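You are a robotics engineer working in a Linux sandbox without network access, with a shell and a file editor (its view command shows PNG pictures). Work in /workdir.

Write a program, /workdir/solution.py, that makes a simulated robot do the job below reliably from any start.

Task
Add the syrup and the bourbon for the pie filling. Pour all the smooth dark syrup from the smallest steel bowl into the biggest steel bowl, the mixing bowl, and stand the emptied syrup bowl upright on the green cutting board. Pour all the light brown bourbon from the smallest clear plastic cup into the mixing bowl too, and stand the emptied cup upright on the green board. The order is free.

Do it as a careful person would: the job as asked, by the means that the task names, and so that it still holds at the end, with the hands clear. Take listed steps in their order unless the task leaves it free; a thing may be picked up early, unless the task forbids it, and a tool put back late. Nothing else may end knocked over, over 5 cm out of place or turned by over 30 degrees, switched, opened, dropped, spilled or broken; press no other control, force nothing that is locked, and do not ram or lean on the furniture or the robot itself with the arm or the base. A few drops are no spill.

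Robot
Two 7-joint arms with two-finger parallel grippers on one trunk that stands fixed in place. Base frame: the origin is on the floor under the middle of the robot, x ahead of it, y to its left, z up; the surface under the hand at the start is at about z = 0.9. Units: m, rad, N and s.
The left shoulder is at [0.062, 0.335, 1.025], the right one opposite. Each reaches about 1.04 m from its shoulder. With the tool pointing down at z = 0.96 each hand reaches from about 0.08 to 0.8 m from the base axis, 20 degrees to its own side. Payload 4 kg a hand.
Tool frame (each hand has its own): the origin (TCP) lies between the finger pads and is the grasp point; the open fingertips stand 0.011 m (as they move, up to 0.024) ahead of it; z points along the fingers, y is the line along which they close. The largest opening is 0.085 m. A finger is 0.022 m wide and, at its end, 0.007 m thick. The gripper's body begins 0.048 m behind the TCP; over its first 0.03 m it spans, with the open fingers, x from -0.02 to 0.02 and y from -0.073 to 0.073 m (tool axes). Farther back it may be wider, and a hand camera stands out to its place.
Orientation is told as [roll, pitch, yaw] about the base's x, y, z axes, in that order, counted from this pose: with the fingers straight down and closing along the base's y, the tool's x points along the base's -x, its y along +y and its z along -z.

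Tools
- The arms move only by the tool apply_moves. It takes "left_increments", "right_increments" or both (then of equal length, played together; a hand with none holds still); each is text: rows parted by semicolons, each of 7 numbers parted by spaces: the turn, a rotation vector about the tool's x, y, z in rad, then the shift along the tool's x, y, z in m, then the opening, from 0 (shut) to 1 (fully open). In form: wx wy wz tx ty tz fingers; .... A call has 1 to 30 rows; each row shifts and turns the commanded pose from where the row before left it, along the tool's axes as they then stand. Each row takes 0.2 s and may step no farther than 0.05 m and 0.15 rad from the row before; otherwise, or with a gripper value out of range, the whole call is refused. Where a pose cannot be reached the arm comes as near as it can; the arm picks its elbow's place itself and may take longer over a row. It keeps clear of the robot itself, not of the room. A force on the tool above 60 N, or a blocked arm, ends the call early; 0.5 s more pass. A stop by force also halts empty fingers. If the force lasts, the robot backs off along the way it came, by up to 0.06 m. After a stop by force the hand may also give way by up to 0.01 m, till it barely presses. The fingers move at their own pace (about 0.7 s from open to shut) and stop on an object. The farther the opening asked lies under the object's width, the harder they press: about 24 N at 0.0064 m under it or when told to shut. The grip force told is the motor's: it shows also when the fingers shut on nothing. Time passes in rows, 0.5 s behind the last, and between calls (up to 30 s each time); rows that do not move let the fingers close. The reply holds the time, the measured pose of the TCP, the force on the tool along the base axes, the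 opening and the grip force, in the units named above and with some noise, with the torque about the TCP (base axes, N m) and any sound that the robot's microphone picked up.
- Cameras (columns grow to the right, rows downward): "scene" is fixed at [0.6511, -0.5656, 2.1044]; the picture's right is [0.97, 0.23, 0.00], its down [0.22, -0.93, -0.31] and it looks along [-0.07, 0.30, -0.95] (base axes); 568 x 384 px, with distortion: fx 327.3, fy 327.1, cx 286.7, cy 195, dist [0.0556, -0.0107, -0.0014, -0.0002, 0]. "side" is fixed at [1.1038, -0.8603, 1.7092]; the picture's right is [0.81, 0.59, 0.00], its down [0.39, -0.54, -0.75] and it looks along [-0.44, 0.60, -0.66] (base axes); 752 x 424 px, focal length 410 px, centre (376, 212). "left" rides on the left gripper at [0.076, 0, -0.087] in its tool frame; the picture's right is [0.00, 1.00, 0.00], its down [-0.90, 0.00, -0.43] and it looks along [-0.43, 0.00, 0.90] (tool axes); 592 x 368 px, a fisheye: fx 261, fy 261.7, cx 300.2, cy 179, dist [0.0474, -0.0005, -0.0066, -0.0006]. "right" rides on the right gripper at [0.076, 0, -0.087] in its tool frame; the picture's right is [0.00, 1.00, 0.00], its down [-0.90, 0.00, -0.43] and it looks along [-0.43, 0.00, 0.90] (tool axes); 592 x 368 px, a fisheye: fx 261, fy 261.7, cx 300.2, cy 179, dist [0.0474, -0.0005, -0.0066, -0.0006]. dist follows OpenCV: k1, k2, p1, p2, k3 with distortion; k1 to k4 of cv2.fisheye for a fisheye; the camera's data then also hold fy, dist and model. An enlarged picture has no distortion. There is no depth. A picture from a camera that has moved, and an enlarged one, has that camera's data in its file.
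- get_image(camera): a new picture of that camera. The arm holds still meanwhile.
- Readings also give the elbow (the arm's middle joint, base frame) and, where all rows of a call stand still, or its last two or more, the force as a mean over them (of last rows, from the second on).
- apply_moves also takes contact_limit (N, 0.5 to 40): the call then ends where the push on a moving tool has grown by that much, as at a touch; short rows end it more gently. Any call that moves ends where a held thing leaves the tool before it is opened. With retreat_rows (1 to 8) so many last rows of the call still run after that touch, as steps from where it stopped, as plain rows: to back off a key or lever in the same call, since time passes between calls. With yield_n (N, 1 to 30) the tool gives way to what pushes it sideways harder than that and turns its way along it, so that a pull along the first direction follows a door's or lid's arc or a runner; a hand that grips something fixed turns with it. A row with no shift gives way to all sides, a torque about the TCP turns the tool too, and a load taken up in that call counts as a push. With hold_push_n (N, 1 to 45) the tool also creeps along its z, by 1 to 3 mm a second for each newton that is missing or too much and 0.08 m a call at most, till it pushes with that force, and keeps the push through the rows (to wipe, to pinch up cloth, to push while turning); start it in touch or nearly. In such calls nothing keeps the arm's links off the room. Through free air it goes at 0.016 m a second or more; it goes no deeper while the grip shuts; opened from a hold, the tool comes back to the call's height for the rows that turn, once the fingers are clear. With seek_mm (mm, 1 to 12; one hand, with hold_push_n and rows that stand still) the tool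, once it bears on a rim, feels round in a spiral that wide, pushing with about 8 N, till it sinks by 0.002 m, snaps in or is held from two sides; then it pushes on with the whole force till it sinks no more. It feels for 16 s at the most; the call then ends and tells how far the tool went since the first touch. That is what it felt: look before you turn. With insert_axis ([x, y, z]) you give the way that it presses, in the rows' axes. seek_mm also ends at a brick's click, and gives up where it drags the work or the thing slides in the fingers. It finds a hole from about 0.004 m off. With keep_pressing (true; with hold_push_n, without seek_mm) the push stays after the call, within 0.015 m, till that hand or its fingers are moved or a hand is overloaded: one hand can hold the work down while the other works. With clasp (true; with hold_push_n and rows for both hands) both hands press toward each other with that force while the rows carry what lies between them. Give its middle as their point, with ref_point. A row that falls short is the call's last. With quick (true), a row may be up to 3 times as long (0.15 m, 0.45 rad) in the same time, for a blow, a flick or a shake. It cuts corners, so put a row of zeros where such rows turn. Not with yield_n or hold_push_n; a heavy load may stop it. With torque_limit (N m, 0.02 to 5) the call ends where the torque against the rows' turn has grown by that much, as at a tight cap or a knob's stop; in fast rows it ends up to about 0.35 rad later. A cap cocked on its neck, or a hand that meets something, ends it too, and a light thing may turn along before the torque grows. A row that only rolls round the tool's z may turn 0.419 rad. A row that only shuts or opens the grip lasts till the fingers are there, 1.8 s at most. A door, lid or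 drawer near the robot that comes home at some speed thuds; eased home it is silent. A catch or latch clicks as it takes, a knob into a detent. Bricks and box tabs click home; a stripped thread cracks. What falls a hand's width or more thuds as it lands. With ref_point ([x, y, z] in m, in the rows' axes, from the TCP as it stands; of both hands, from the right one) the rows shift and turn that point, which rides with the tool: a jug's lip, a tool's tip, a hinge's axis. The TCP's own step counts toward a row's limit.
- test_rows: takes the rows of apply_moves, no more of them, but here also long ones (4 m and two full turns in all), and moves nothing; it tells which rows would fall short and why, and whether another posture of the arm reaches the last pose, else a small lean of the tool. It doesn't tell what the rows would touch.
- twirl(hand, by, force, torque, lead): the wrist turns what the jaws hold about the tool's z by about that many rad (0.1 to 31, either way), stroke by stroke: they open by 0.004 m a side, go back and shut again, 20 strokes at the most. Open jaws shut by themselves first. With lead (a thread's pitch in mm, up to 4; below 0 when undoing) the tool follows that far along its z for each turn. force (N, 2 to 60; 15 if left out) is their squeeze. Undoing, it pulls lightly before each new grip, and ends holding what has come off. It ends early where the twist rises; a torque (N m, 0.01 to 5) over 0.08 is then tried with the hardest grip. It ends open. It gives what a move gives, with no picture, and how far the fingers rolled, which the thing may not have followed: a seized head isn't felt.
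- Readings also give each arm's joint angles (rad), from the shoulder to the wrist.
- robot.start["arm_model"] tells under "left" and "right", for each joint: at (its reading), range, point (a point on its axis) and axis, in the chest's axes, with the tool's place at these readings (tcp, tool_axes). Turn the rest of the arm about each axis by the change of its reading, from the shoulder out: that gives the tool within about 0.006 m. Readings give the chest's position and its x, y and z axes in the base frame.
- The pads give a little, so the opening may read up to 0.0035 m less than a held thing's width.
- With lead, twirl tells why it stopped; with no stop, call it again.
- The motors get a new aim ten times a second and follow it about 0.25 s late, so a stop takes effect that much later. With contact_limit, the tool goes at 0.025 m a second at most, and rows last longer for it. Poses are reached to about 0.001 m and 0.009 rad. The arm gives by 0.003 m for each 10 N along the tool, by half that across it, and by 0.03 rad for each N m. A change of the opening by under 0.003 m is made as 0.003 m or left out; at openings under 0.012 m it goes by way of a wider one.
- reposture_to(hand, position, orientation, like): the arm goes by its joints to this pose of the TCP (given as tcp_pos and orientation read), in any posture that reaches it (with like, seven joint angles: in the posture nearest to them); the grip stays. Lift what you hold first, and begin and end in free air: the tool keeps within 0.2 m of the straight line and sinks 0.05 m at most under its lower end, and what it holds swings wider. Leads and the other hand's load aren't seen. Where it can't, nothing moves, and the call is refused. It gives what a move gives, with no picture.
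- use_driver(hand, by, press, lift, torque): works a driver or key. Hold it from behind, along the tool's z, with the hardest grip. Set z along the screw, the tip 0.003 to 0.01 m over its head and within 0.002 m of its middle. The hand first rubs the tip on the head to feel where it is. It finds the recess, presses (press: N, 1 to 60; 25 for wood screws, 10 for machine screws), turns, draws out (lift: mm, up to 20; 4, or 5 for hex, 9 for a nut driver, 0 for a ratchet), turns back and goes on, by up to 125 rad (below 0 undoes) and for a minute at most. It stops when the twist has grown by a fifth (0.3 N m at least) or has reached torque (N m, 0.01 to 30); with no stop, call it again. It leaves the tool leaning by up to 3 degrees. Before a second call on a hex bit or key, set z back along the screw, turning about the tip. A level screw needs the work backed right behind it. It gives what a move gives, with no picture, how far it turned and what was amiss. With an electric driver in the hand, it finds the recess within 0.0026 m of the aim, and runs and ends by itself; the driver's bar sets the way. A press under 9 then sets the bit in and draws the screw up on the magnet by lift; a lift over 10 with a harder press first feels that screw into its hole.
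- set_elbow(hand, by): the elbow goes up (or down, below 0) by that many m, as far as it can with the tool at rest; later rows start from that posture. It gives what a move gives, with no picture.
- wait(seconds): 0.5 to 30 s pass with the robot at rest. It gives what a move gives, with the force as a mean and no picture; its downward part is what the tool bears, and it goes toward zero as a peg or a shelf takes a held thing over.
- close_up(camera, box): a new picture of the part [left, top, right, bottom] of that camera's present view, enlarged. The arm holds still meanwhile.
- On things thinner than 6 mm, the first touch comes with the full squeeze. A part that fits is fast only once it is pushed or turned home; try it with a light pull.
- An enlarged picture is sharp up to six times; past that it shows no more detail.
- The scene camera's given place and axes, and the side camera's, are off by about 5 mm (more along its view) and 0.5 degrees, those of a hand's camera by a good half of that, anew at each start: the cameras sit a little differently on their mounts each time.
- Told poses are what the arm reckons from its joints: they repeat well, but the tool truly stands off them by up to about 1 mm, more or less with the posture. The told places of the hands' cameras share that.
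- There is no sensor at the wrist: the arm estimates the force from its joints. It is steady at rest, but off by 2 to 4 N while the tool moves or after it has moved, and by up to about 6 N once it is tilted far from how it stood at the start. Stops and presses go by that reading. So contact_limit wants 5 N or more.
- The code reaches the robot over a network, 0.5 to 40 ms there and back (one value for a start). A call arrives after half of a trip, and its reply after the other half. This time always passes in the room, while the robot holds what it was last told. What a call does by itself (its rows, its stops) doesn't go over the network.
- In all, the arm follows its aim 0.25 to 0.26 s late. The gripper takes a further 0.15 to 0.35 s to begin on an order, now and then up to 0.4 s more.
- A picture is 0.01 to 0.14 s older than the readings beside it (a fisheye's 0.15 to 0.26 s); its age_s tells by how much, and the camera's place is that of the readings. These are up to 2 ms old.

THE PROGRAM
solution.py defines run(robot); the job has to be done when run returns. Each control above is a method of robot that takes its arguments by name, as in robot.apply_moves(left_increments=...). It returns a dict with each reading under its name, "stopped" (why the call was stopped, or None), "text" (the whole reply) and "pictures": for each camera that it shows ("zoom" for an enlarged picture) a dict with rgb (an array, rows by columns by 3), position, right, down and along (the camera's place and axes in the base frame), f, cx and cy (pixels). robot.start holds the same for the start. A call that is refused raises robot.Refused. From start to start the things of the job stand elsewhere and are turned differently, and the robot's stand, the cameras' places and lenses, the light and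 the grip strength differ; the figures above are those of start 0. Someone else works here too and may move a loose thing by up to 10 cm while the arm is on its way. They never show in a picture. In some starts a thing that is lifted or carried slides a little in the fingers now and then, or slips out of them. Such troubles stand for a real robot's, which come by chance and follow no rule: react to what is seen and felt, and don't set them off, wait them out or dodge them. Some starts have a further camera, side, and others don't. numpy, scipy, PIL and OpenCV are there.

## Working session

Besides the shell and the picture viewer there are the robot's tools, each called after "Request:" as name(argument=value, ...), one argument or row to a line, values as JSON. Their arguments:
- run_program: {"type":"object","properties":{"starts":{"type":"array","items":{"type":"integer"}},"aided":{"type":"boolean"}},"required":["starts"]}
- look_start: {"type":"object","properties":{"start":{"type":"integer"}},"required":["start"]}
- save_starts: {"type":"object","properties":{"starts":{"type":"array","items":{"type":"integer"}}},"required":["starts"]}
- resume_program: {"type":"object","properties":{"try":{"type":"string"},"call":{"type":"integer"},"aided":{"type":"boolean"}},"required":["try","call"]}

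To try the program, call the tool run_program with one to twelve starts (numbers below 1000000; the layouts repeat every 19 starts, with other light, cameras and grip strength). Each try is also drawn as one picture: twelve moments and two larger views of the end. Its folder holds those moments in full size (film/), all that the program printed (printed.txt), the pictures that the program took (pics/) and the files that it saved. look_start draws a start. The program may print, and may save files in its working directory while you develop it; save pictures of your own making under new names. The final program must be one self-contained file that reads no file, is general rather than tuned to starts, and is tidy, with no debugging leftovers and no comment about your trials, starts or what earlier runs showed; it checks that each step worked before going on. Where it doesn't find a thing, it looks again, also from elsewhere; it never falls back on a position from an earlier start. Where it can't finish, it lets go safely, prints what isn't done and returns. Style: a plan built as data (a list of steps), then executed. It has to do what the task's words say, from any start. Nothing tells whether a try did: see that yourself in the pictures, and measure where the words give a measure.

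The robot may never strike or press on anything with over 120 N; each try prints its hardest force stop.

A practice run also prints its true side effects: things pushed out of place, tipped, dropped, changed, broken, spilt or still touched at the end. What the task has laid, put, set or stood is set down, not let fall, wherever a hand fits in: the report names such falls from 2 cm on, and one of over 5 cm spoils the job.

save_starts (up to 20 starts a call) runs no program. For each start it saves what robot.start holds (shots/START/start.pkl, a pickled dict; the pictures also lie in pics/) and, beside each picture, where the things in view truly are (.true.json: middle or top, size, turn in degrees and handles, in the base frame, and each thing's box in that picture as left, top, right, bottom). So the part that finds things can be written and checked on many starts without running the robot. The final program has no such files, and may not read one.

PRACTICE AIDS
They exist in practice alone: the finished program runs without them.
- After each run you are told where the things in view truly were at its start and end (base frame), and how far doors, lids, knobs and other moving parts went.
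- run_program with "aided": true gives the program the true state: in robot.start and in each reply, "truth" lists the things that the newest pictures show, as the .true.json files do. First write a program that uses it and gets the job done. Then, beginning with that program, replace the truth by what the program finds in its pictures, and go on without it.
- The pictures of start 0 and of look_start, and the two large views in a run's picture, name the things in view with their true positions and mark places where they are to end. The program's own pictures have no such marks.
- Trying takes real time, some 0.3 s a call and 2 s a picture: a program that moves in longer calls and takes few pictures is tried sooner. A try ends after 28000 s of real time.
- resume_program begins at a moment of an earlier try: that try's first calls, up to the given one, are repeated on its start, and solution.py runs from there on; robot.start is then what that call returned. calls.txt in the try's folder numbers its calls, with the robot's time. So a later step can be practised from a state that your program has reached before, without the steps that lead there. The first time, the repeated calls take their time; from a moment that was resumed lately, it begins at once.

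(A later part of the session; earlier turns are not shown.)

```bash
cd /workdir/dev; cat p3_planning.py
```

```text
# ---------------------------------------------------------------- the arm's model

TOOL_LENGTH = 0.31          # from the wrist's bend to the TCP
EASY_REACH = 0.68           # from the shoulder to the wrist, with the elbow still well bent
TOOL_DOWN = np.diag([-1.0, 1.0, -1.0])


class Arm:
    """Kinematics for many joint vectors at once."""

    def __init__(self, start, hand):
        model, chest = start["arm_model"][hand], np.array(start["chest position"])
        self.hand, self.at = hand, np.array(model["at"])
        self.low, self.high = np.array(model["range"]).T
        self.points = np.array(model["point"]) + chest
        self.axes = np.array(model["axis"]) / np.linalg.norm(model["axis"], axis=1)[:, None]
        self.spin = np.cross(np.eye(3), self.axes[:, None])
        self.shoulder = self.points[1]
        axes = Rotation.from_matrix(np.array(model["tool_axes"]).T).as_matrix()
        self.tool = pose(axes, np.array(model["tcp"]) + chest)

    def chain(self, joints):
        """The tool's pose, and a point on each joint's axis and that axis."""
        rotation, offset = np.broadcast_to(np.eye(3), joints.shape[:-1] + (3, 3)), 0.0
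        points, axes = [], []
        for i, spin in enumerate(self.spin):
            angle = (joints[..., i] - self.at[i])[..., None, None]
            points.append(rotation @ self.points[i] + offset)
            axes.append(rotation @ self.axes[i])
            rotation = rotation @ (np.eye(3) + np.sin(angle) * spin + (1 - np.cos(angle)) * spin @ spin)
            offset = points[-1] - rotation @ self.points[i]
        return pose(rotation, offset) @ self.tool, np.stack(points, -2), np.stack(axes, -2)

    def approach(self, joints, goal, rounds, free=np.ones(7)):
        """Joints that reach the goal with the least change, as the arm itself picks them."""
        for done in range(rounds + 1):
            tool, points, axes = self.chain(joints)
            swing = turn_vector(goal[:, :3, :3] @ np.swapaxes(tool[:, :3, :3], 1, 2))
            error = np.c_[goal[:, :3, 3] - tool[:, :3, 3], 0.3 * swing]
            if done == rounds:
                return joints, np.linalg.norm(error, axis=1)
            rates = np.concatenate([np.cross(axes, tool[:, None, :3, 3] - points), 0.3 * axes], 2)
            rates *= free[:, None]
            square = np.swapaxes(rates, 1, 2) @ rates + 5e-5 * np.eye(6)
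            step = (rates @ np.linalg.solve(square, error[..., None]))[..., 0]
            step *= 0.4 / np.maximum(np.abs(step).max(axis=1, keepdims=True), 0.4)
            joints = np.clip(joints + step, self.low, self.high)

    def follow(self, joints, paths):
        """The joints along each path, and by how much they miss it."""
        joints, states = np.broadcast_to(joints, (len(paths), 7)), []
        for goal in np.swapaxes(paths, 0, 1):
            states.append(self.approach(joints, goal, 3))
            joints = states[-1][0]
        return [np.stack(part, axis=1) for part in zip(*states)]

    def posture(self, goals):
        """For each goal, joints with the elbow up, and by how much they miss it."""
        wrist = backed(goals, TOOL_LENGTH)[:, :3, 3] - self.shoulder
        seed = np.tile([0, 0.5, 0, 1.4, 0, 0.4, -0.7], (len(goals), 1))
        seed[:, 0] = np.arctan2(wrist[:, 1], wrist[:, 0]) * self.axes[0, 2]
        joints, _ = self.approach(seed, goals, 15, free=np.array([1, 1, 0.3, 1, 0.5, 1, 1]))
        return self.approach(joints, goals, 4)

    def drawn_in(self, tools):
        """The poses, shifted level toward the shoulder as far as an easy reach needs."""
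        wrist = backed(tools, TOOL_LENGTH)[..., :3, 3] - self.shoulder
        level = wrist * [1, 1, 0]
        allowed = np.sqrt(np.maximum(EASY_REACH ** 2 - wrist[..., 2:] ** 2, 0.01))
        excess = np.maximum(1 - allowed / np.linalg.norm(level, axis=-1, keepdims=True), 0)
        return shifted(tools, -level * excess)

    def links(self, joints):
        """Middles of balls along the arm from the elbow to the wrist, and along the upper arm."""
        points = self.chain(joints)[1]
        shares = np.linspace(0, 1, 5)[:, None]
        return [points[..., a, None, :] * (1 - shares) + points[..., b, None, :] * shares
                for a, b in ((3, 5), (1, 3))]

    def heading_to(self, point):
        return np.arctan2(point[..., 1] - self.shoulder[1], point[..., 0] - self.shoulder[0])


def hand_balls(opening):
    """The hand as balls in the tool's axes: x, y, z and radius. The fingertips come first."""
    pad = 0.0425 * opening + 0.004
    knuckle = 0.034 + 0.02 * opening
    pairs = [(0, pad, 0.01, 0.011), (0, pad + 0.002, -0.012, 0.013), (0, pad + 0.008, -0.035, 0.018),
             (0, knuckle, -0.06, 0.021), (0, 0.048, -0.085, 0.021), (0.055, 0.025, -0.153, 0.027)]
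    middle = [(0, 0, -0.1, 0.04), (0, 0, -0.14, 0.042), (-0.038, 0, -0.102, 0.023),
              (0.08, 0, -0.098, 0.021), (0, 0, -0.19, 0.042), (0, 0, -0.25, 0.046)]
    return np.array([(x, side * y, z, r) for x, y, z, r in pairs for side in (-1, 1)] + middle)


# ---------------------------------------------------------------- choosing a way

LINK_RADIUS = 0.055
UNFIT = 500.0               # a way that costs this much can't be taken
FULL_TILT = np.radians(112)
CARRY_Z = BOARD_Z + MIXING_BOWL.height + 0.035      # of a carried vessel's foot
HOVER_Z = 1.17
LOOK_BACK = 0.085           # how far before the grip the hand takes its closest look


class Obstacles:
    """What stands on the table, as a few heights, each with a map of distances to things so high."""

    CORNER, CELL, SHAPE = np.array([-0.3, -1.0]), 0.004, (420, 500)

    def __init__(self):
        self.masks, self.maps = {}, {}

    def cells(self, points):
        cells = np.rint((points[..., :2] - self.CORNER) / self.CELL).astype(int)
        return tuple(np.moveaxis(np.clip(cells, 0, np.array(self.SHAPE) - 1), -1, 0))

    @classmethod
    def grid(cls):
        return np.moveaxis(np.indices(cls.SHAPE), 0, -1) * cls.CELL + cls.CORNER

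    def add_points(self, points, top):
        self.masks.setdefault(top, np.ones(self.SHAPE, np.uint8))[self.cells(points)] = 0
        self.maps.pop(top, None)

    def add_disc(self, middle, radius, top):
        grid = self.grid()
        self.add_points(grid[np.linalg.norm(grid - middle[:2], axis=-1) < radius], top)

    def distance(self, points):
        """From each point to the nearest thing."""
        nearest = np.full(points.shape[:-1], 1.0)
        cells = self.cells(points)
        for top, mask in self.masks.items():
            if top not in self.maps:
                self.maps[top] = cv2.distanceTransform(mask, cv2.DIST_L2, 5) * self.CELL
            above = np.maximum(points[..., 2] - top, 0)
            nearest = np.minimum(nearest, np.hypot(self.maps[top][cells], above))
        return nearest


def shortfall(value, wanted, unit):
    return (np.maximum(wanted - value, 0) / unit) ** 2


@dataclass
class Way:
    """One choice of how to do a step: its cost, its poses and the joints at its two ends."""
    cost: float
    stops: list
    first_joints: np.ndarray
    last_joints: np.ndarray


class Planner:
    """Weighs ways for one arm among the obstacles and the other arm."""

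    def __init__(self, arm, obstacles, other_arm):
        self.arm, self.obstacles, self.other_arm = arm, obstacles, other_arm

    def weigh(self, joints, paths, vessel, held=None, floor=TABLE_Z):
        """The cost of each path from these joints, and the joints at its end."""
        arm = self.arm
        states, miss = arm.follow(joints, paths)
        balls = hand_balls(vessel.opening)
        hand = carried(paths, balls[:, :3])
        forearm = arm.links(states)[0]
        room = (self.obstacles.distance(hand) - balls[:, 3]).min(axis=(1, 2))
        if held is not None:
            load = carried(paths @ held, vessel.outline)
            room = np.minimum(room, self.obstacles.distance(load).min(axis=(1, 2)))
        room = np.minimum(room, (hand[..., 4:, 2] - balls[4:, 3] - floor).min(axis=(1, 2)) + 0.012)
        arm_room = np.minimum(self.obstacles.distance(forearm), forearm[..., 2] - TABLE_Z - 0.05)
        arm_room = arm_room.min(axis=(1, 2)) - LINK_RADIUS
        body = np.concatenate([hand[:, :, -6:], forearm], axis=2)[..., None, :]
        apart = np.linalg.norm(body - self.other_arm, axis=-1).min(axis=(1, 2, 3))
        joint_room = np.minimum(states - arm.low, arm.high - states).min(axis=1)
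        cost = (shortfall(room, 0.035, 0.01) + shortfall(arm_room, 0.06, 0.02)
                + shortfall(apart, 0.2, 0.03) + shortfall(joint_room, 0.4, 0.15).sum(axis=1)
                + 0.1 * np.abs(np.diff(states, axis=1)).sum(axis=(1, 2)))
        unfit = ((miss.max(axis=1) > 0.002) | (room < 0.003) | (arm_room < 0.01) | (apart < 0.13)
                 | (joint_room.min(axis=1) < 0.04))
        return cost + UNFIT * unfit, states[:, -1]

    def raised(self, tools, height):
        rise = np.maximum(height, 0)[..., None] * Z
        return self.arm.drawn_in(shifted(tools, rise))

    def pick_stops(self, vessel, grasp, rim_z):
        """Hovering, looking, gripping, just lifted and at carrying height."""
        look = backed(grasp, LOOK_BACK)
        hover = self.raised(backed(look, 0.04), HOVER_Z - backed(look, 0.04)[..., 2, 3])
        high = self.raised(grasp, np.array(CARRY_Z + vessel.height - rim_z))
        return [hover, look, grasp, shifted(grasp, 0.025 * Z), high]

    def pick(self, vessel, grip, middle):
        headings = self.arm.heading_to(middle) + np.radians(np.arange(-80, 81, 8))
        yaws = headings - np.arctan2(grip.tool[1, 2], grip.tool[0, 2])
        grasps = pose(turn_about(Z, yaws), middle) @ grip.tool
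        stops = self.pick_stops(vessel, grasps, middle[2])
        first, miss = self.arm.posture(stops[0])
        floor = middle[2] - vessel.height
        going, joints = self.weigh(first, through(*stops[:3], steps=4), vessel, floor=floor)
        lifting, last = self.weigh(joints, through(*stops[2:], steps=4), vessel,
                                   np.linalg.inv(grip.tool), floor)
        cost = (going + lifting) / 2 + UNFIT * (miss > 0.002) + grip.cost
        cost += UNFIT * (np.maximum(going, lifting) >= UNFIT) + 0.5 * (headings - headings.mean()) ** 2
        best = cost.argmin()
        return Way(cost[best], [stop[best] for stop in stops], first[best], last[best])

    @staticmethod
    def pouring(vessel, held, mixing, lip, way, tilts):
        """Tool poses that tilt the vessel toward the bearing way, its lip over the mixing bowl."""
        lip, way = np.asarray(lip)[..., None], np.asarray(way)[..., None]
        tipping = turn_about(Z, way) @ turn_about(Y, tilts)
        frames = pose(tipping @ turn_about(Z, -lip), -vessel.rim * tipping[..., 0])
        tools = frames @ np.linalg.inv(held)
        balls = hand_balls(vessel.opening)[:-2]
        lowest = np.minimum((carried(tools, balls[:, :3])[..., 2] - balls[:, 3]).min(axis=-1),
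                            carried(frames, vessel.outline)[..., 2].min(axis=-1))
        margin = np.interp(tilts, [0, 0.6], [0.035, 0.022])
        target = mixing - 0.015 * turn_about(Z, way)[..., 0]
        return shifted(tools, target + (margin - lowest)[..., None] * Z)

    def pour(self, vessel, grip, held, joints, tool, mixing):
        lips, ways = np.array(list(product(grip.lips, np.radians(np.arange(0, 360, 12))))).T
        tilting = self.pouring(vessel, held, mixing, lips, ways, np.linspace(0, FULL_TILT, 13))
        reach = np.linalg.norm(backed(tilting, TOOL_LENGTH)[..., :3, 3] - self.arm.shoulder, axis=-1)
        fit = np.argsort(reach.max(axis=1))[:max(10, np.sum(reach.max(axis=1) < 0.73))]
        lips, ways, tilting = lips[fit], ways[fit], tilting[fit]
        paths = np.concatenate([through(tool, tilting[:, 0], steps=14), tilting], axis=1)
        cost, _ = self.weigh(joints, paths, vessel, held)
        best = cost.argmin()
        back = np.concatenate([paths[best], tilting[best, ::-1]])
        last = self.arm.follow(joints, back[None])[0][0, -1]
        return Way(cost[best], [tilting[best, 0], lips[best], ways[best]], joints, last)

    def stand_stops(self, vessel, held, frames):
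        """At carrying height, just over the board, standing, and drawn back from the vessel."""
        down = frames @ np.linalg.inv(held)
        high = self.raised(down, np.array(CARRY_Z - BOARD_Z))
        away = backed(down, 0.07)
        return [high, shifted(down, 0.012 * Z), down, away, self.raised(away, HOVER_Z - away[..., 2, 3])]

    def stand(self, vessel, held, joints, tool, spots):
        """spots: rows of x, y and the free distance round them."""
        forward = np.linalg.inv(held)[:3, 2]
        spot, aside = np.array(list(product(range(len(spots)), np.arange(-105, 106, 15)))).T
        x, y, free = spots[spot].T
        middles = np.c_[x, y, np.full(len(x), BOARD_Z + vessel.height)]
        yaws = self.arm.heading_to(middles) + np.radians(aside) - np.arctan2(forward[1], forward[0])
        stops = self.stand_stops(vessel, held, pose(turn_about(Z, yaws), middles))
        paths = np.concatenate([through(tool, stops[0], steps=12), through(*stops[:3], steps=3)], 1)
        going, down = self.weigh(joints, paths, vessel, held, BOARD_Z)
        leaving, last = self.weigh(down, through(*stops[2:], steps=3), vessel, floor=BOARD_Z)
        cost = (going + leaving) / 2 + UNFIT * (np.maximum(going, leaving) >= UNFIT)
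        cost += shortfall(free - vessel.radius, 0.035, 0.01)
        best = cost.argmin()
        return Way(cost[best], [stop[best] for stop in stops], joints, last[best])
```

```bash
cd /workdir/dev; cat p4_body.py p5_job.py wrap.py
```

```text
# ---------------------------------------------------------------- the robot's hands and cameras

class Body:
    """Moves the hands to poses in the base frame, and takes pictures."""

    def __init__(self, robot):
        self.robot, self.state = robot, robot.start
        self.arms = {hand: Arm(robot.start, hand) for hand in HANDS}
        self.opening = dict.fromkeys(HANDS, 1.0)
        self.cameras = dict(robot.start["pictures"])
        self.mounts = {hand: np.linalg.inv(self.tool(hand)) @ self.camera_pose(self.cameras[hand])
                       for hand in HANDS}
        self.camera_error = {}

    @staticmethod
    def camera_pose(picture):
        return pose(np.c_[picture["right"], picture["down"], picture["along"]], picture["position"])

    def tool(self, hand):
        angles = Rotation.from_euler("xyz", self.state[f"{hand}_orientation"])
        return pose(angles.as_matrix() @ TOOL_DOWN, self.state[f"{hand}_tcp_pos"])

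    def joints(self, hand):
        return np.array(self.state[f"{hand}_joint angles"])

    def width(self, hand):
        return self.state[f"{hand}_grip_width"]

    def play(self, hand, path, **options):
        """Goes through the poses, a row each. Returns why it stopped early, or None."""
        for first in range(0, len(path), 30):
            part = np.concatenate([self.tool(hand)[None], path[first:first + 30]])
            steps = np.linalg.inv(part[:-1]) @ part[1:]
            rows = np.c_[turn_vector(steps[:, :3, :3]), steps[:, :3, 3],
                         np.full(len(steps), self.opening[hand])]
            text = ";".join(" ".join(f"{value:.6f}" for value in row) for row in rows)
            self.state = self.robot.apply_moves(**{f"{hand}_increments": text}, **options)
            if self.state["stopped"]:
                return self.state["stopped"]
            distance, angle = gap_between(self.tool(hand), part[-1])
            if distance > 0.012 or angle > 0.08:
                return "the arm fell short"
        return None

    def move(self, hand, goal, speed=0.18, **options):
        """Goes straight to the goal, easing in and out. Returns why it stopped early, or None."""
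        distance, angle = gap_between(self.tool(hand), goal)
        rows = int(np.ceil(np.pi / 2 * max(distance, 0.35 * angle) / (0.2 * speed))) + 1
        return self.play(hand, blend(self.tool(hand), goal, eased(rows)), **options)

    def set_fingers(self, hand, opening):
        self.opening[hand] = opening
        self.play(hand, self.tool(hand)[None])
        self.rest(0.5)

    def rest(self, seconds):
        self.state = self.robot.wait(seconds=seconds)

    def reposture(self, hand, joints):
        goal = self.arms[hand].chain(joints)[0]
        angles = Rotation.from_matrix(goal[:3, :3] @ TOOL_DOWN).as_euler("xyz")
        try:
            self.state = self.robot.reposture_to(hand=hand, position=goal[:3, 3].tolist(),
                                                 orientation=angles.tolist(), like=joints.tolist())
        except self.robot.Refused as refusal:
            raise Trouble(f"the {hand} arm can't change its posture: {refusal}") from None
        if self.state["stopped"]:
            raise Trouble(f"the {hand} arm was stopped: {self.state['stopped']}")

    def park(self, hand):
        """Takes the arm out to its own side, clear of the other arm and of the cameras' view."""
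        arm = self.arms[hand]
        outward = np.radians(65) * np.sign(arm.shoulder[1]) * arm.axes[0, 2]
        joints = np.array([outward, 0.05, 0, 1.35, 0, 1.3, -0.7])
        if np.abs(self.joints(hand) - joints).max() < 0.2:
            return
        tool = self.tool(hand)
        if tool[2, 3] < HOVER_Z - 0.05:
            self.move(hand, arm.drawn_in(shifted(tool, (HOVER_Z - tool[2, 3]) * Z)))
        self.reposture(hand, joints)

    def corrected(self, camera, picture):
        return dict(picture, position=picture["position"] - self.camera_error.get(camera, 0.0))

    def picture(self, camera):
        return self.corrected(camera, self.robot.get_image(camera=camera)["pictures"][camera])

    def close_up(self, camera, points):
        """An enlarged picture of these points, or the whole view where they are out of sight."""
        view = self.corrected(camera, self.cameras[camera])
        if camera in HANDS:
            right, down, along, position = (self.tool(camera) @ self.mounts[camera])[:3].T
            view.update(right=right, down=down, along=along, position=position)
        pixels, size = project(view, points), view["rgb"].shape[1::-1]
        low, high = np.clip(pixels.min(axis=0), 0, size), np.clip(pixels.max(axis=0), 0, size)
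        if (high - low).min() < 12:
            return self.picture(camera)
        reply = self.robot.close_up(camera=camera, box=[int(edge) for edge in (*low, *high)])
        return self.corrected(camera, reply["pictures"]["zoom"])


# ---------------------------------------------------------------- what is where

SURE_RIM = 0.5              # the least roundness of a rim in a close picture


class Kitchen:
    """What the cameras have shown of the table."""

    def __init__(self, body):
        self.body = body
        self.rims = {}          # vessel: the middle of its rim, while it stands
        self.others = []        # middle and radius of the other bowls and cups
        self.corners = None     # of the board
        self.slim = self.bulky = np.zeros((0, 3))

    def rim_height(self, vessel, middle):
        on_board = vessel is MIXING_BOWL or self.corners is not None and inside(self.corners, middle)
        return (BOARD_Z if on_board else TABLE_Z) + vessel.height

    def measure(self, camera, vessel, guess, span):
        """Score and middle of the standing vessel's rim, from a close picture round a guess."""
        frame = pose(position=[*guess[:2], self.rim_height(vessel, guess)])
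        picture = self.body.close_up(camera, carried(frame, circle(vessel.radius + span + 0.005, 0, 16)))
        score, frame = rim_near(picture, vessel, frame, span)
        return score, frame[:3, 3], picture

    def views(self):
        """Pictures of the table: from the fixed cameras, then from the hands held over it."""
        for camera in ("scene", "side"):
            if camera in self.body.cameras:
                yield camera, self.body.picture(camera)
        for hand, aside in product(HANDS, np.radians([-35, 10])):
            arm = self.body.arms[hand]
            heading = turn_about(Z, aside * np.sign(arm.shoulder[1]))
            goal = pose(heading, arm.shoulder) @ tool_dipping(np.radians(30), [0.55, 0, 0.25])
            self.body.park(HANDS[hand == "left"])
            self.body.reposture(hand, arm.posture(goal[None])[0][0])
            yield hand, self.body.picture(hand)

    def candidates(self, picture, vessel):
        """Places in a wide picture that may be the vessel's, the likeliest first."""
        taken = [(middle[:2], thing.radius) for thing, middle in self.rims.items() if thing is not vessel]
        taken += [thing for thing in round_things(picture) if thing[1] > vessel.radius + 0.006]
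        plan = table_plan(picture, self.rim_height(vessel, SEARCH_MIDDLE * [1, -10]))
        places = [middle for _, middle in plan.rings(vessel.rim - 0.001, 0.3)]
        if vessel is MIXING_BOWL:
            return places[:2]
        return [place for place in places
                if all(np.linalg.norm(place[:2] - middle) > radius for middle, radius in taken)][:4]

    def find(self, vessel, full=False):
        """Seeks the standing vessel; with full, one that has brown liquid in it."""
        self.rims.pop(vessel, None)
        for camera, wide in self.views():
            found = []
            for place in self.candidates(wide, vessel):
                score, middle, close = self.measure(camera, vessel, place, 0.025)
                brown = brown_share(close, vessel, pose(position=middle))
                if score > SURE_RIM:
                    found.append((score + (min(brown, 0.2) if full else 0), middle))
                    if brown > 0.2 or not full:
                        break
            if found:
                self.rims[vessel] = max(found, key=lambda rim: rim[0])[1]
                if camera == "scene":
                    self.others = round_things(wide)
                return self.rims[vessel]
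        raise Trouble(f"the {vessel.name} is not to be seen standing anywhere")

    def align_scene_camera(self):
        """Takes the scene camera's error out, by where it and a hand's camera see the mixing bowl."""
        guess = self.rims[MIXING_BOWL]
        hand = min(HANDS, key=lambda hand: np.linalg.norm(self.body.tool(hand)[:2, 3] - guess[:2]))
        near_score, near, _ = self.measure(hand, MIXING_BOWL, guess, 0.035)
        far_score, far, _ = self.measure("scene", MIXING_BOWL, guess, 0.035)
        if near_score > 0.35 and far_score > SURE_RIM:
            self.body.camera_error["scene"] = far - near
            self.rims[MIXING_BOWL] = near

    def survey_board(self):
        """Finds the board and what lies on it."""
        for camera, wide in self.views():
            corners = board_corners(table_plan(wide, BOARD_Z))
            if corners is None:
                continue
            middle = corners.mean(axis=0)
            close = self.body.close_up(camera, middle + 1.03 * (corners - middle))
            plan = Plan(close, pose(position=middle), np.abs(corners - middle).max(axis=0)[:2] + 0.02, 0.00125)
            known = np.any([hidden_by(close, plan, *standing) for standing in self.rims.items()], axis=0)
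            self.corners = corners
            self.slim, self.bulky = board_clutter(plan, corners, known)
            return
        raise Trouble("the green board is not to be seen")

    def obstacles(self, without):
        obstacles = Obstacles()
        obstacles.add_points(self.slim, BOARD_Z + 0.035)
        obstacles.add_points(self.bulky, BOARD_Z + 0.075)
        for vessel, middle in self.rims.items():
            if vessel is not without:
                obstacles.add_disc(middle, vessel.radius, middle[2] + 0.002)
        for middle, radius in self.others:
            obstacles.add_disc(middle, radius + 0.005, TABLE_Z + 0.078)
        return obstacles

    def spots(self, vessel):
        """Rows of x, y and free distance for the roomiest places on the board."""
        grid = Obstacles.grid()
        ground = np.dstack([grid, np.zeros(Obstacles.SHAPE)])
        edge = cv2.distanceTransform(inside(self.corners, grid).astype(np.uint8), cv2.DIST_L2, 5)
        free = np.minimum(self.obstacles(vessel).distance(ground), edge * Obstacles.CELL - 0.01)
        spots, left = [], free.copy()
        while len(spots) < 24 and left.max() > vessel.radius + 0.005:
            cell = np.unravel_index(left.argmax(), left.shape)
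            spots.append([*grid[cell], free[cell]])
            left[np.linalg.norm(grid - grid[cell], axis=-1) < 0.022] = 0
        if not spots:
            raise Trouble(f"there is no room for the {vessel.name} on the board")
        return np.array(spots)


# ---------------------------------------------------------------- the steps

@dataclass
class Hold:
    hand: str
    vessel: Vessel
    grip: Grip
    held: np.ndarray        # the vessel's frame in the tool's axes


class Cook:
    """Carries out the steps of the plan."""

    def __init__(self, robot):
        self.body = Body(robot)
        self.kitchen = Kitchen(self.body)
        self.hold = None
        self.emptied = set()

    def planner(self, hand, vessel):
        other = HANDS[hand == "left"]
        links = np.vstack(self.body.arms[other].links(self.body.joints(other)))
        return Planner(self.body.arms[hand], self.kitchen.obstacles(vessel), links)

    def move(self, hand, goal, **options):
        stopped = self.body.move(hand, goal, **options)
        if stopped:
            raise Trouble(f"the {hand} hand didn't get there: {stopped}")

    def look_round(self, _):
        kitchen = self.kitchen
        kitchen.find(MIXING_BOWL)
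        kitchen.align_scene_camera()
        for hand in HANDS:
            self.body.park(hand)
        for vessel in (SYRUP_BOWL, BOURBON_CUP):
            kitchen.find(vessel, full=True)

    def choose_grip(self, vessel):
        """The hand, grip and way to the vessel that serve best for picking, pouring and standing."""
        middle, mixing = self.kitchen.rims[vessel], self.kitchen.rims[MIXING_BOWL]
        planners = {hand: self.planner(hand, vessel) for hand in HANDS}
        picks = [(planners[hand].pick(vessel, grip, middle), hand, grip)
                 for hand, grip in product(HANDS, vessel.grips)]
        spots, best, least = self.kitchen.spots(vessel), None, np.inf
        for pick, hand, grip in sorted(picks, key=lambda choice: choice[0].cost):
            if pick.cost >= min(least, UNFIT):
                break
            held = np.linalg.inv(grip.tool)
            pour = planners[hand].pour(vessel, grip, held, pick.last_joints, pick.stops[-1], mixing)
            stand = planners[hand].stand(vessel, held, pour.last_joints, pour.stops[0], spots)
            if pick.cost + pour.cost + stand.cost < least:
                best, least = (hand, grip, pick), pick.cost + pour.cost + stand.cost
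        if best is None:
            raise Trouble(f"the {vessel.name} is out of reach")
        return best

    def sight(self, hand, vessel, span):
        """Looks for the vessel with the hand's camera. Returns how far it is from where it was."""
        before = self.kitchen.rims[vessel]
        score, middle, _ = self.kitchen.measure(hand, vessel, before, span)
        if score < 0.4:
            raise Trouble(f"the {vessel.name} is no longer where it was")
        self.kitchen.rims[vessel] = middle
        return middle - before

    def pick_up(self, vessel):
        body, kitchen = self.body, self.kitchen
        for hand in HANDS:
            body.park(hand)
        kitchen.find(vessel, full=vessel not in self.emptied)
        kitchen.others = [(middle, radius) for middle, radius in kitchen.others
                          if all(np.linalg.norm(middle - rim[:2]) > radius for rim in kitchen.rims.values())]
        kitchen.survey_board()
        hand, grip, way = self.choose_grip(vessel)
        body.reposture(hand, way.first_joints)
        body.set_fingers(hand, vessel.opening)
        offset = self.sight(hand, vessel, 0.04)
        self.move(hand, shifted(way.stops[1], offset))
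        offset += self.sight(hand, vessel, 0.02)
        _, look, grasp, lifted, high = (shifted(stop, offset) for stop in way.stops)
        self.move(hand, look)
        self.move(hand, grasp, contact_limit=8)
        self.sight(hand, vessel, 0.015)
        body.set_fingers(hand, 0.0)
        self.hold = Hold(hand, vessel, grip, np.linalg.inv(body.tool(hand)) @ grasp @ np.linalg.inv(grip.tool))
        del kitchen.rims[vessel]
        self.check_hold()
        self.move(hand, lifted, speed=0.05)
        self.check_hold()
        self.move(hand, high, speed=0.1)
        self.check_hold()

    def check_hold(self):
        """Makes sure that the vessel is in the fingers, and sees how it sits there."""
        hold, body = self.hold, self.body
        least, most = hold.vessel.held_width
        if not least < body.width(hold.hand) < most:
            raise Slipped(f"the {hold.vessel.name} is not in the fingers")
        tool = body.tool(hold.hand)
        picture = body.close_up(hold.hand, carried(tool @ hold.held, circle(hold.vessel.radius + 0.015, 0, 16)))
        score, frame = rim_in_space(picture, hold.vessel, tool @ hold.held)
        return brown_share(picture, hold.vessel, frame)

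    def pour(self, vessel):
        hold, body, kitchen = self.hold, self.body, self.kitchen
        hand = hold.hand
        _, mixing, _ = kitchen.measure("scene", MIXING_BOWL, kitchen.rims[MIXING_BOWL], 0.11)
        way = self.planner(hand, vessel).pour(vessel, hold.grip, hold.held, body.joints(hand),
                                              body.tool(hand), mixing)
        over, lip, bearing = way.stops
        self.move(hand, over, speed=0.12)
        self.check_hold()
        body.play(hand, Planner.pouring(vessel, hold.held, mixing, lip, bearing, FULL_TILT * eased(50)))
        body.rest(3)
        self.check_hold()
        body.play(hand, Planner.pouring(vessel, hold.held, mixing, lip, bearing, FULL_TILT * (1 - eased(28))))
        self.check_hold()
        self.emptied.add(vessel)

    def stand(self, vessel):
        hold, body, kitchen = self.hold, self.body, self.kitchen
        hand = hold.hand
        way = self.planner(hand, vessel).stand(vessel, hold.held, body.joints(hand), body.tool(hand),
                                               kitchen.spots(vessel))
        high, over, down, away, clear = way.stops
        self.move(hand, high, speed=0.15)
        self.move(hand, over, speed=0.1)
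        self.check_hold()
        body.move(hand, shifted(down, -0.008 * Z), speed=0.015, contact_limit=5)
        body.set_fingers(hand, vessel.opening)
        kitchen.rims[vessel] = (down @ hold.held)[:3, 3]
        self.hold = None
        self.move(hand, away, speed=0.08)
        self.sight(hand, vessel, 0.02)
        self.move(hand, clear)
        body.park(hand)


PLAN = [
    (Cook.look_round, None),
    (Cook.pick_up, SYRUP_BOWL),
    (Cook.pour, SYRUP_BOWL),
    (Cook.stand, SYRUP_BOWL),
    (Cook.pick_up, BOURBON_CUP),
    (Cook.pour, BOURBON_CUP),
    (Cook.stand, BOURBON_CUP),
]


def run(robot):
    cook = Cook(robot)
    for step, vessel in PLAN:
        try:
            step(cook, vessel)
        except Trouble as trouble:
            print("Not done:", trouble)
            return


# ======== practice logging (not part of the program)
import sys as _sys, time as _time, pickle as _pickle
_N = {"syrup bowl": "syrup bowl", "bourbon cup": "portion cup", "mixing bowl": "mixing bowl"}
_log = open("log.txt", "w", buffering=1)
_S = {"truth": {}, "pic": 0, "t": 0, "n": 0}
def L(*a): print("%6.1f" % _S["t"], *a, file=_log)
def mm(v): return np.round(np.asarray(v) * 1e3, 1).tolist()
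class _Proxy:
    def __init__(s, r):
        s._r = r; s.start = r.start; s.Refused = r.Refused; s._take(r.start)
    def _take(s, rep):
        _S["t"] = rep.get("t", _S["t"])
        for t in rep.get("truth", []):
            old = _S["truth"].get(t["name"])
            if old and "centre" in t and t["name"] != "egg yolk" and t["name"] != _S.get("holding") and np.linalg.norm(np.subtract(t["centre"], old["centre"])) > 0.0025:
                L("  TRUTH moved", t["name"], old["centre"], "->", t["centre"], t.get("tilt"))
            _S["truth"][t["name"]] = t
    def __getattr__(s, n):
        def call(**k):
            _S["n"] += 1
            t0 = _time.time()
            try: rep = getattr(s._r, n)(**k); c = _S.setdefault("times", {}).setdefault(n, [0, 0]); c[0] += 1; c[1] = round(c[1] + _time.time() - t0, 1)
            except s.Refused as e:
                L("  REFUSED", n, e); raise
            s._take(rep)
            extra = [(a, b) for a, b in rep.items() if a not in ("text", "truth", "pictures", "stopped", "taken", "t") and not a.startswith(("left_", "right_", "chest")) and "allow a turn" not in a and n != "close_up"]
            extra = [e for e in extra if not e[0].startswith("stopped")]
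            if rep.get("stopped") or extra: L("  call", _S["n"], n, str(rep.get("stopped")).replace("the force on the tool changed by as much as was asked; the commanded pose now lies on the row's line, as far along as the tool got", "touch")[:200], str(extra)[:250])
            for p in rep.get("pictures", {}).values(): p["n"] = _S["n"]
            return rep
        return call
def _true(v):
    t = _S["truth"].get(_N[v.name]); return t
def _wrap(obj, name, after):
    f = getattr(obj, name)
    def g(*a, **k):
        r = f(*a, **k); after(r, *a, **k); return r
    setattr(obj, name, g)
def _save(kind, **k):
    k["picture"] = dict(k["picture"], rgb=cv2.imencode(".png", k["picture"]["rgb"])[1])
    _pickle.dump(k, open("d_%03d_%s.pkl" % (_S["n"], kind), "wb"))
def _measure(r, self, camera, vessel, guess, span):
    t = _true(vessel); e = mm(r[1][:2] - t["centre"][:2]) if t else np.round(r[1], 3)
    L("measure", _S["n"], camera, vessel.name, "score %.2f" % r[0], "err", e, "brown %.2f" % brown_share(r[2], vessel, pose(position=r[1])))
    _save("measure", picture=r[2], camera=camera, vessel=vessel.name, guess=guess, span=span, true=t, found=r[1])
_wrap(Kitchen, "measure", _measure)
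_ris = rim_in_space
def rim_in_space(picture, vessel, frame, *a, **k):
    s, f = _ris(picture, vessel, frame, *a, **k); t = _true(vessel); h = _S["cook"].hold
    c = lambda F: F[:3, 3] - F[:3, 2] * (vessel.height - 0.001) / 2
    b = _S["cook"].body
    L("held", _S["n"], vessel.name, "score %.2f" % s, "w", b.width(h.hand) if h else None, "lean exp %.0f est %.0f" % (np.degrees(lean_of(frame)), np.degrees(lean_of(f))),
      *(("true", t["tilt"], "exp-true", mm(c(frame) - t["centre"]), "est-true", mm(c(f) - t["centre"])) if t else ("est-exp", mm(c(f) - c(frame)))), "brown %.2f" % brown_share(picture, vessel, f))
    _save("held", picture=picture, vessel=vessel.name, frame=frame, found=f, true=t, tool=b.tool(h.hand) if h else None)
    return s, f
def _way(kind):
    def after(r, self, vessel, *a, **k):
        if _sys._getframe(2).f_code.co_name != "choose_grip": L("way", kind, "cost %.1f" % r.cost, "q", np.round(r.last_joints, 2).tolist(), *(np.round(np.degrees(r.stops[1:])) if kind == "pour" else [np.round(r.stops[2][:3, 3], 3), np.round(r.stops[2][:3, 2], 2)]))
    return after
_wrap(Planner, "pour", _way("pour")); _wrap(Planner, "stand", _way("stand"))
_wrap(Cook, "choose_grip", lambda r, self, v: L("grip", v.name, r[0], v.grips.index(r[1]), "cost %.1f" % r[2].cost, np.round(r[2].stops[2][:3, 2], 2), np.round(r[2].first_joints, 2).tolist()))
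_wrap(Cook, "__init__", lambda r, self, robot: _S.update(cook=self))
def _clutter(r, self):
    _pickle.dump(dict(corners=self.corners, slim=self.slim[::3], bulky=self.bulky[::3], rims={v.name: m for v, m in self.rims.items()}, others=self.others, err=self.body.camera_error, n=_S["n"]), open("d_%03d_board.pkl" % _S["n"], "wb"))
_wrap(Kitchen, "survey_board", _clutter)
_cu = Body.close_up
def _close_up(self, camera, points):
    p = _cu(self, camera, points)
    if _sys._getframe(1).f_code.co_name == "survey_board": _save("boardpic", picture=p)
    return p
Body.close_up = _close_up
def _fingers(r, self, hand, opening):
    L("fingers", _S["n"], hand, opening, "w", self.width(hand), "force", self.state[hand + "_grip_force"], "tcp", self.state[hand + "_tcp_pos"], [(n, t["centre"], t["tilt"]) for n, t in _S["truth"].items() if n in ("syrup bowl", "portion cup") and np.linalg.norm(self.tool(hand)[:3, 3] - t["centre"]) < 0.12])
    near = [n for n, t in _S["truth"].items() if n in ("syrup bowl", "portion cup") and np.linalg.norm(self.tool(hand)[:3, 3] - t["centre"]) < 0.1]
    _S["holding"] = near[0] if opening < 0.2 + 0.6 * (near == ["portion cup"]) and near else None
_wrap(Body, "set_fingers", _fingers)
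_run = run
def run(robot):
    t0 = _time.time()
    try: _run(_Proxy(robot))
    finally: L("end; real %.0f s, cpu %.0f s" % (_time.time() - t0, _time.process_time()), _S["times"])
```

```bash
cd /workdir; ls runs; for s in 7 16 11; do echo == $s; cut -c1-260 runs/007_start$s/log.txt; done
```

```text
002_start0
003_start0
004_start0
005_start0
006_start0
007_start1
007_start11
007_start12
007_start16
007_start4
007_start7
== 7
   0.0 measure 2 scene mixing bowl score 0.74 err [13.9, 0.5] brown 0.00
   0.0 measure 3 right mixing bowl score 0.55 err [3.0, 4.1] brown 0.00
   0.0 measure 4 scene mixing bowl score 0.74 err [14.1, 0.4] brown 0.00
  18.1 measure 8 scene syrup bowl score 0.81 err [-0.0, 2.4] brown 0.14
  18.1 measure 9 scene syrup bowl score 0.49 err [-380.6, -236.6] brown 0.00
  18.1 measure 10 scene syrup bowl score 0.49 err [-267.5, -173.8] brown 0.00
  18.1 measure 12 scene bourbon cup score 0.77 err [4.3, 6.5] brown 0.72
  22.0 measure 15 scene syrup bowl score 0.81 err [-0.0, 2.4] brown 0.14
  22.0 measure 16 scene syrup bowl score 0.48 err [-380.6, -236.5] brown 0.00
  22.0 measure 17 scene syrup bowl score 0.49 err [-267.4, -173.8] brown 0.00
  22.0 grip syrup bowl left 0 cost 0.1 [ 0.7  -0.07 -0.71] [0.15, 0.59, -0.1, 0.94, 0.19, 0.84, 0.37]
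  32.4 fingers 22 left 0.35 w 0.03 force 0.1 tcp [0.8113, 0.1988, 1.17] []
  32.4 measure 23 left syrup bowl score 0.63 err [-2.3, 2.3] brown 0.60
  34.5 measure 25 left syrup bowl score 0.57 err [-4.7, -0.8] brown 0.50
  39.5 measure 28 left syrup bowl score 0.39 err [-3.9, -1.6] brown 0.29
  39.5 end; real 90 s, cpu 9 s {'get_image': [5, 7.3], 'close_up': [14, 21.5], 'reposture_to': [4, 35.5], 'apply_moves': [4, 14.3], 'wait': [1, 1.3]}
== 16
   0.0 measure 2 scene mixing bowl score 0.73 err [-5.7, 8.7] brown 0.00
   0.0 measure 3 right mixing bowl score 0.55 err [4.7, -2.1] brown 0.00
   0.0 measure 4 scene mixing bowl score 0.73 err [-5.7, 8.7] brown 0.00
  22.4 measure 8 scene syrup bowl score 0.81 err [2.2, -4.7] brown 0.77
  22.4 measure 10 scene bourbon cup score 0.74 err [5.9, -0.4] brown 0.73
  22.4 measure 12 scene syrup bowl score 0.81 err [2.2, -4.7] brown 0.77
  22.4 grip syrup bowl left 3 cost 0.1 [ 0.69 -0.13 -0.71] [-0.08, 0.27, -0.17, 1.43, -0.06, 0.67, -0.42]
  35.0 fingers 17 left 0.35 w 0.0297 force 0.0 tcp [0.6963, 0.2692, 1.1697] []
  35.0 measure 18 left syrup bowl score 0.58 err [-0.3, 2.3] brown 0.67
  37.2 measure 20 left syrup bowl score 0.58 err [-1.8, 4.9] brown 0.39
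  42.2 measure 23 left syrup bowl score 0.39 err [-8.8, 7.3] brown 0.18
  42.2 end; real 89 s, cpu 8 s {'get_image': [5, 8.3], 'close_up': [10, 17.6], 'reposture_to': [3, 38.4], 'apply_moves': [4, 14.6], 'wait': [1, 1.5]}
== 11
   0.0 measure 2 scene mixing bowl score 0.79 err [-8.8, -2.7] brown 0.00
   0.0 measure 3 right mixing bowl score 0.54 err [3.2, -0.1] brown 0.00
   0.0 measure 4 scene mixing bowl score 0.79 err [-8.7, -2.7] brown 0.00
  21.8 measure 8 scene syrup bowl score 0.79 err [7.1, -5.9] brown 0.77
  21.8 measure 10 scene bourbon cup score 0.70 err [4.3, -4.7] brown 0.60
  21.8 measure 12 scene syrup bowl score 0.79 err [7.1, -5.9] brown 0.77
  21.8 grip syrup bowl left 0 cost 0.4 [ 0.49 -0.51 -0.71] [-0.95, 0.46, -1.02, 1.38, -0.24, 1.0, 1.54]
  39.0 fingers 17 left 0.35 w 0.0297 force 0.1 tcp [0.6228, 0.3064, 1.1705] []
  39.0 measure 18 left syrup bowl score 0.66 err [-4.4, -0.0] brown 0.69
  41.3 measure 20 left syrup bowl score 0.65 err [-3.1, 1.1] brown 0.58
  46.1 measure 23 left syrup bowl score 0.44 err [-0.8, 3.4] brown 0.35
  47.7   TRUTH moved syrup bowl [0.738, 0.265, 0.924] -> [0.735, 0.264, 0.926] 3
  48.7 fingers 25 left 0.0 w 0.0057 force 37.3 tcp [0.6724, 0.2502, 0.9537] [('syrup bowl', [0.735, 0.264, 0.926], 3)]
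  48.7 held 26 syrup bowl score 0.55 w 0.0057 lean exp 0 est 8 true 3 exp-true [-0.1, 2.1, -1.5] est-true [3.2, 2.2, -1.7] brown 0.42
  50.7 held 28 syrup bowl score 0.56 w 0.0057 lean exp 1 est 8 true 4 exp-true [0.1, 1.4, -1.3] est-true [2.6, 1.7, -1.6] brown 0.42
  54.0 held 30 syrup bowl score 0.56 w 0.0057 lean exp 1 est 6 true 4 exp-true [-0.5, 2.1, -1.9] est-true [4.8, 2.8, -4.5] brown 0.42
  54.0 measure 31 scene mixing bowl score 0.77 err [3.4, -0.1] brown 0.00
  54.0 way pour cost 3.3 q [1.01, 0.56, -0.26, 1.19, 0.43, 0.67, 0.13] 15.0 24.0
  64.6 held 34 syrup bowl score 0.52 w 0.0057 lean exp 0 est 8 true 3 exp-true [0.3, 1.7, -0.7] est-true [3.5, 2.4, -1.2] brown 0.39
  79.8 held 38 syrup bowl score 0.57 w 0.0057 lean exp 112 est 109 true 108 exp-true [-3.2, 0.5, 0.6] est-true [-2.5, -17.0, -10.8] brown 0.01
  86.5 held 40 syrup bowl score 0.51 w 0.0057 lean exp 0 est 7 true 4 exp-true [-0.2, 1.7, -2.3] est-true [6.4, 1.4, -5.4] brown 0.00
  86.5 way stand cost 0.3 q [0.73, 0.75, -0.87, 0.84, 0.22, 1.03, 1.03] [ 0.287 -0.418  0.968] [-0.13 -0.69 -0.71]
  94.0 held 43 syrup bowl score 0.56 w 0.0057 lean exp 0 est 2 true 4 exp-true [1.6, 0.9, -2.6] est-true [0.8, -2.5, -1.4] brown 0.00
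  97.2   call 44 apply_moves stopped in row 11 (left hand): touch []
  99.6 fingers 46 left 0.35 w 0.03 force 0.0 tcp [0.2869, -0.4186, 0.9676] [('syrup bowl', [0.337, -0.462, 0.939], 0)]
 101.7 measure 48 left syrup bowl score 0.66 err [0.1, -0.2] brown 0.07
 110.0 measure 52 scene bourbon cup score 0.70 err [4.3, -4.7] brown 0.60
 110.0 grip bourbon cup right 0 cost 0.1 [ 0.68  0.18 -0.71] [0.23, 0.68, -0.05, 0.78, 0.03, 0.9, -0.0]
 119.4 fingers 57 right 1.0 w 0.0852 force 0.1 tcp [0.8295, -0.1325, 1.17] []
 119.4 measure 58 right bourbon cup score 0.73 err [-1.0, 3.2] brown 0.58
 122.0 measure 60 right bourbon cup score 0.71 err [0.3, 2.5] brown 0.49
 126.8 measure 63 right bourbon cup score 0.76 err [0.3, 1.7] brown 0.44
 128.8   TRUTH moved portion cup [0.939, -0.098, 0.923] -> [0.94, -0.094, 0.923] 0
 128.8   call 64 apply_moves None [('heard', 'crack')]
 129.8 fingers 65 right 0.0 w 0.0555 force 31.7 tcp [0.9389, -0.095, 0.9365] [('portion cup', [0.941, -0.094, 0.923], 0)]
 129.8 held 66 bourbon cup score 0.81 w 0.0555 lean exp 0 est 36 true 0 exp-true [-1.7, -1.5, -0.0] est-true [-0.7, 9.5, -19.1] brown 0.61
 132.5 held 68 bourbon cup score 0.70 w 0.0555 lean exp 1 est 16 true 1 exp-true [-1.4, -1.2, 0.2] est-true [0.2, -1.7, -20.4] brown 0.52
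 136.3 held 70 bourbon cup score 0.69 w 0.0555 lean exp 1 est 16 true 0 exp-true [-1.8, -1.9, 0.1] est-true [-0.2, -2.4, -20.5] brown 0.51
 136.3 measure 71 scene mixing bowl score 0.70 err [3.3, -0.2] brown 0.27
 136.3 way pour cost 3.4 q [0.99, 0.68, 0.82, 1.19, 0.3, 1.57, -1.73] -25.0 252.0
 146.3 held 74 bourbon cup score 0.80 w 0.0555 lean exp 0 est 38 true 0 exp-true [-0.3, 2.4, -1.4] est-true [-6.5, -1.3, -15.5] brown 0.58
 162.1 held 78 bourbon cup score 0.52 w 0.0555 lean exp 112 est 96 true 112 exp-true [-0.8, 0.2, 2.0] est-true [9.1, 19.0, 4.8] brown 0.00
 168.9 held 80 bourbon cup score 0.74 w 0.0555 lean exp 0 est 38 true 0 exp-true [-0.8, 2.1, -1.3] est-true [-7.0, 3.7, -7.3] brown 0.04
 168.9 way stand cost 2.5 q [1.84, 0.14, 0.9, 1.65, 0.51, 1.9, -2.2] [ 0.297 -0.276  0.951] [ 0.17 -0.69 -0.7 ]
 176.5 held 83 bourbon cup score 0.81 w 0.0555 lean exp 0 est 34 true 0 exp-true [-0.8, 2.4, -1.1] est-true [-5.9, -2.6, -20.2] brown 0.00
 179.7   call 84 apply_moves stopped in row 9 (right hand): touch []
 181.9 fingers 86 right 1.0 w 0.0849 force 0.1 tcp [0.2965, -0.2758, 0.9501] [('portion cup', [0.297, -0.278, 0.938], 0)]
 184.1 measure 88 right bourbon cup score 0.50 err [-1.0, 1.3] brown 0.00
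 194.6 end; real 559 s, cpu 25 s {'get_image': [7, 11.5], 'close_up': [33, 59.5], 'reposture_to': [6, 75.1], 'apply_moves': [36, 358.1], 'wait': [8, 30.1]}
```

```bash
cd /workdir; grep -h "fingers" runs/00[67]*/log.txt | cut -c1-200; cat dev/grid.py; ls runs/007_start7 runs/007_start7/*/ | head -80
```

```text
  33.4 fingers 17 left 0.35 w 0.0296 force 0.1 tcp [0.676, 0.321, 1.1699] []
  43.5 fingers 25 left 0.0 w 0.0057 force 22.7 tcp [0.7662, 0.2951, 0.9543] [('syrup bowl', [0.792, 0.238, 0.927], 3)]
  93.2 fingers 46 left 0.35 w 0.0299 force 0.2 tcp [0.3248, -0.3018, 0.9668] [('syrup bowl', [0.314, -0.366, 0.939], 0)]
 116.5 fingers 57 left 1.0 w 0.0848 force 0.0 tcp [0.7849, 0.1702, 1.17] []
 126.8 fingers 65 left 0.0 w 0.0645 force 23.7 tcp [0.8585, 0.1009, 0.9352] [('portion cup', [0.857, 0.102, 0.923], 0)]
 175.1 fingers 85 left 1.0 w 0.0853 force 0.0 tcp [0.2806, -0.2352, 0.9491] [('portion cup', [0.283, -0.234, 0.938], 0)]
  31.1 fingers 17 left 0.35 w 0.0296 force 0.1 tcp [0.7679, 0.1727, 1.1699] []
  41.2 fingers 25 left 0.0 w 0.0056 force 23.2 tcp [0.8572, 0.1568, 0.9548] [('syrup bowl', [0.897, 0.206, 0.928], 3)]
  93.7 fingers 46 left 0.35 w 0.03 force 0.0 tcp [0.2693, -0.3238, 0.9657] [('syrup bowl', [0.318, -0.365, 0.939], 0)]
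 116.0 fingers 57 left 1.0 w 0.0847 force 0.0 tcp [0.7194, 0.0888, 1.1697] []
 126.5 fingers 65 left 0.0 w 0.0636 force 23.1 tcp [0.8172, 0.0247, 0.9352] [('portion cup', [0.819, 0.022, 0.923], 0)]
 173.1 fingers 85 left 1.0 w 0.0851 force 0.0 tcp [0.3034, -0.207, 0.95] [('portion cup', [0.307, -0.207, 0.938], 0)]
  39.0 fingers 17 left 0.35 w 0.0297 force 0.1 tcp [0.6228, 0.3064, 1.1705] []
  48.7 fingers 25 left 0.0 w 0.0057 force 37.3 tcp [0.6724, 0.2502, 0.9537] [('syrup bowl', [0.735, 0.264, 0.926], 3)]
  99.6 fingers 46 left 0.35 w 0.03 force 0.0 tcp [0.2869, -0.4186, 0.9676] [('syrup bowl', [0.337, -0.462, 0.939], 0)]
 119.4 fingers 57 right 1.0 w 0.0852 force 0.1 tcp [0.8295, -0.1325, 1.17] []
 129.8 fingers 65 right 0.0 w 0.0555 force 31.7 tcp [0.9389, -0.095, 0.9365] [('portion cup', [0.941, -0.094, 0.923], 0)]
 181.9 fingers 86 right 1.0 w 0.0849 force 0.1 tcp [0.2965, -0.2758, 0.9501] [('portion cup', [0.297, -0.278, 0.938], 0)]
  36.2 fingers 17 left 0.35 w 0.0305 force 0.1 tcp [0.6973, 0.2669, 1.1702] []
  46.6 fingers 25 left 0.0 w 0.0049 force 37.9 tcp [0.7859, 0.2405, 0.9541] [('syrup bowl', [0.834, 0.281, 0.927], 2)]
  97.3 fingers 46 left 0.35 w 0.03 force 0.0 tcp [0.2691, -0.2777, 0.9663] [('syrup bowl', [0.32, -0.318, 0.939], 0)]
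 116.6 fingers 57 right 1.0 w 0.0853 force 0.0 tcp [0.8938, -0.1852, 1.17] []
 127.4 fingers 65 right 0.0 w 0.0583 force 33.6 tcp [0.998, -0.1711, 0.9352] [('portion cup', [0.999, -0.171, 0.923], 0)]
 177.5 fingers 85 right 1.0 w 0.0853 force 0.1 tcp [0.2761, -0.1254, 0.9493] [('portion cup', [0.276, -0.124, 0.938], 0)]
  35.0 fingers 17 left 0.35 w 0.0297 force 0.0 tcp [0.6963, 0.2692, 1.1697] []
  37.5 fingers 17 right 0.35 w 0.0297 force 0.1 tcp [0.6535, 0.0882, 1.1696] []
  47.2 fingers 25 right 0.0 w 0.0048 force 19.2 tcp [0.7332, 0.1424, 0.9557] [('syrup bowl', [0.792, 0.114, 0.926], 4)]
  94.8 fingers 45 right 0.35 w 0.0299 force 0.1 tcp [0.2427, -0.4689, 0.9709] [('syrup bowl', [0.31, -0.474, 0.939], 0)]
 115.7 fingers 56 right 1.0 w 0.0851 force 0.1 tcp [0.8417, -0.3015, 1.1704] []
 126.5 fingers 64 right 0.0 w 0.0651 force 21.9 tcp [0.9335, -0.2825, 0.9351] [('portion cup', [0.932, -0.283, 0.923], 0)]
 174.6 fingers 84 right 1.0 w 0.0851 force 0.0 tcp [0.2562, -0.3364, 0.9494] [('portion cup', [0.256, -0.34, 0.938], 0)]
  32.4 fingers 22 left 0.35 w 0.03 force 0.1 tcp [0.8113, 0.1988, 1.17] []
import sys,cv2,numpy as np
# grid.py out cols width files...
out,cols,w=sys.argv[1],int(sys.argv[2]),int(sys.argv[3])
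ims=[]
for f in sys.argv[4:]:
    im=cv2.imread(f); im=cv2.resize(im,(w,int(im.shape[0]*w/im.shape[1])),interpolation=cv2.INTER_AREA if w<im.shape[1] else cv2.INTER_CUBIC)
    p=f.split('/'); cv2.putText(im,(p[-3] if len(p)>2 else '')+' '+p[-1][:-4],(3,14),0,0.45,(0,255,255),1); ims.append(im)
rows=[]
for i in range(0,len(ims),cols):
    r=ims[i:i+cols]; h=max(x.shape[0] for x in r)
    r=[np.pad(x,((0,h-x.shape[0]),(0,0),(0,0))) for x in r]
    r+= [np.zeros_like(r[0])]*(cols-len(r)); rows.append(np.hstack(r))
cv2.imwrite(out,np.vstack(rows))
runs/007_start7:
calls.txt
d_002_measure.pkl
d_003_measure.pkl
d_004_measure.pkl
d_008_measure.pkl
d_009_measure.pkl
d_010_measure.pkl
d_012_measure.pkl
d_015_measure.pkl
d_016_measure.pkl
d_017_measure.pkl
d_019_board.pkl
d_019_boardpic.pkl
d_023_measure.pkl
d_025_measure.pkl
d_028_measure.pkl
film
film.png
log.txt
pics
printed.txt
solution.py

runs/007_start7/film/:
00_0s.png
01_0s.png
02_8s.png
03_18s.png
04_18s.png
05_20s.png
06_20s.png
07_22s.png
08_23s.png
09_30s.png
10_36s.png
11_39s.png

runs/007_start7/pics/:
000_left.json
000_left.png
000_right.json
000_right.png
000_scene.json
000_scene.png
000_side.json
000_side.png
001_scene.json
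001_scene.png
002_zoom.json
002_zoom.png
003_zoom.json
003_zoom.png
004_zoom.json
004_zoom.png
009_scene.json
009_scene.png
010_zoom.json
010_zoom.png
011_zoom.json
011_zoom.png
012_zoom.json
012_zoom.png
013_scene.json
013_scene.png
014_zoom.json
014_zoom.png
016_scene.json
016_scene.png
017_zoom.json
017_zoom.png
018_zoom.json
018_zoom.png
019_zoom.json
019_zoom.png
020_scene.json
020_scene.png
021_zoom.json
021_zoom.png
026_zoom.json
```

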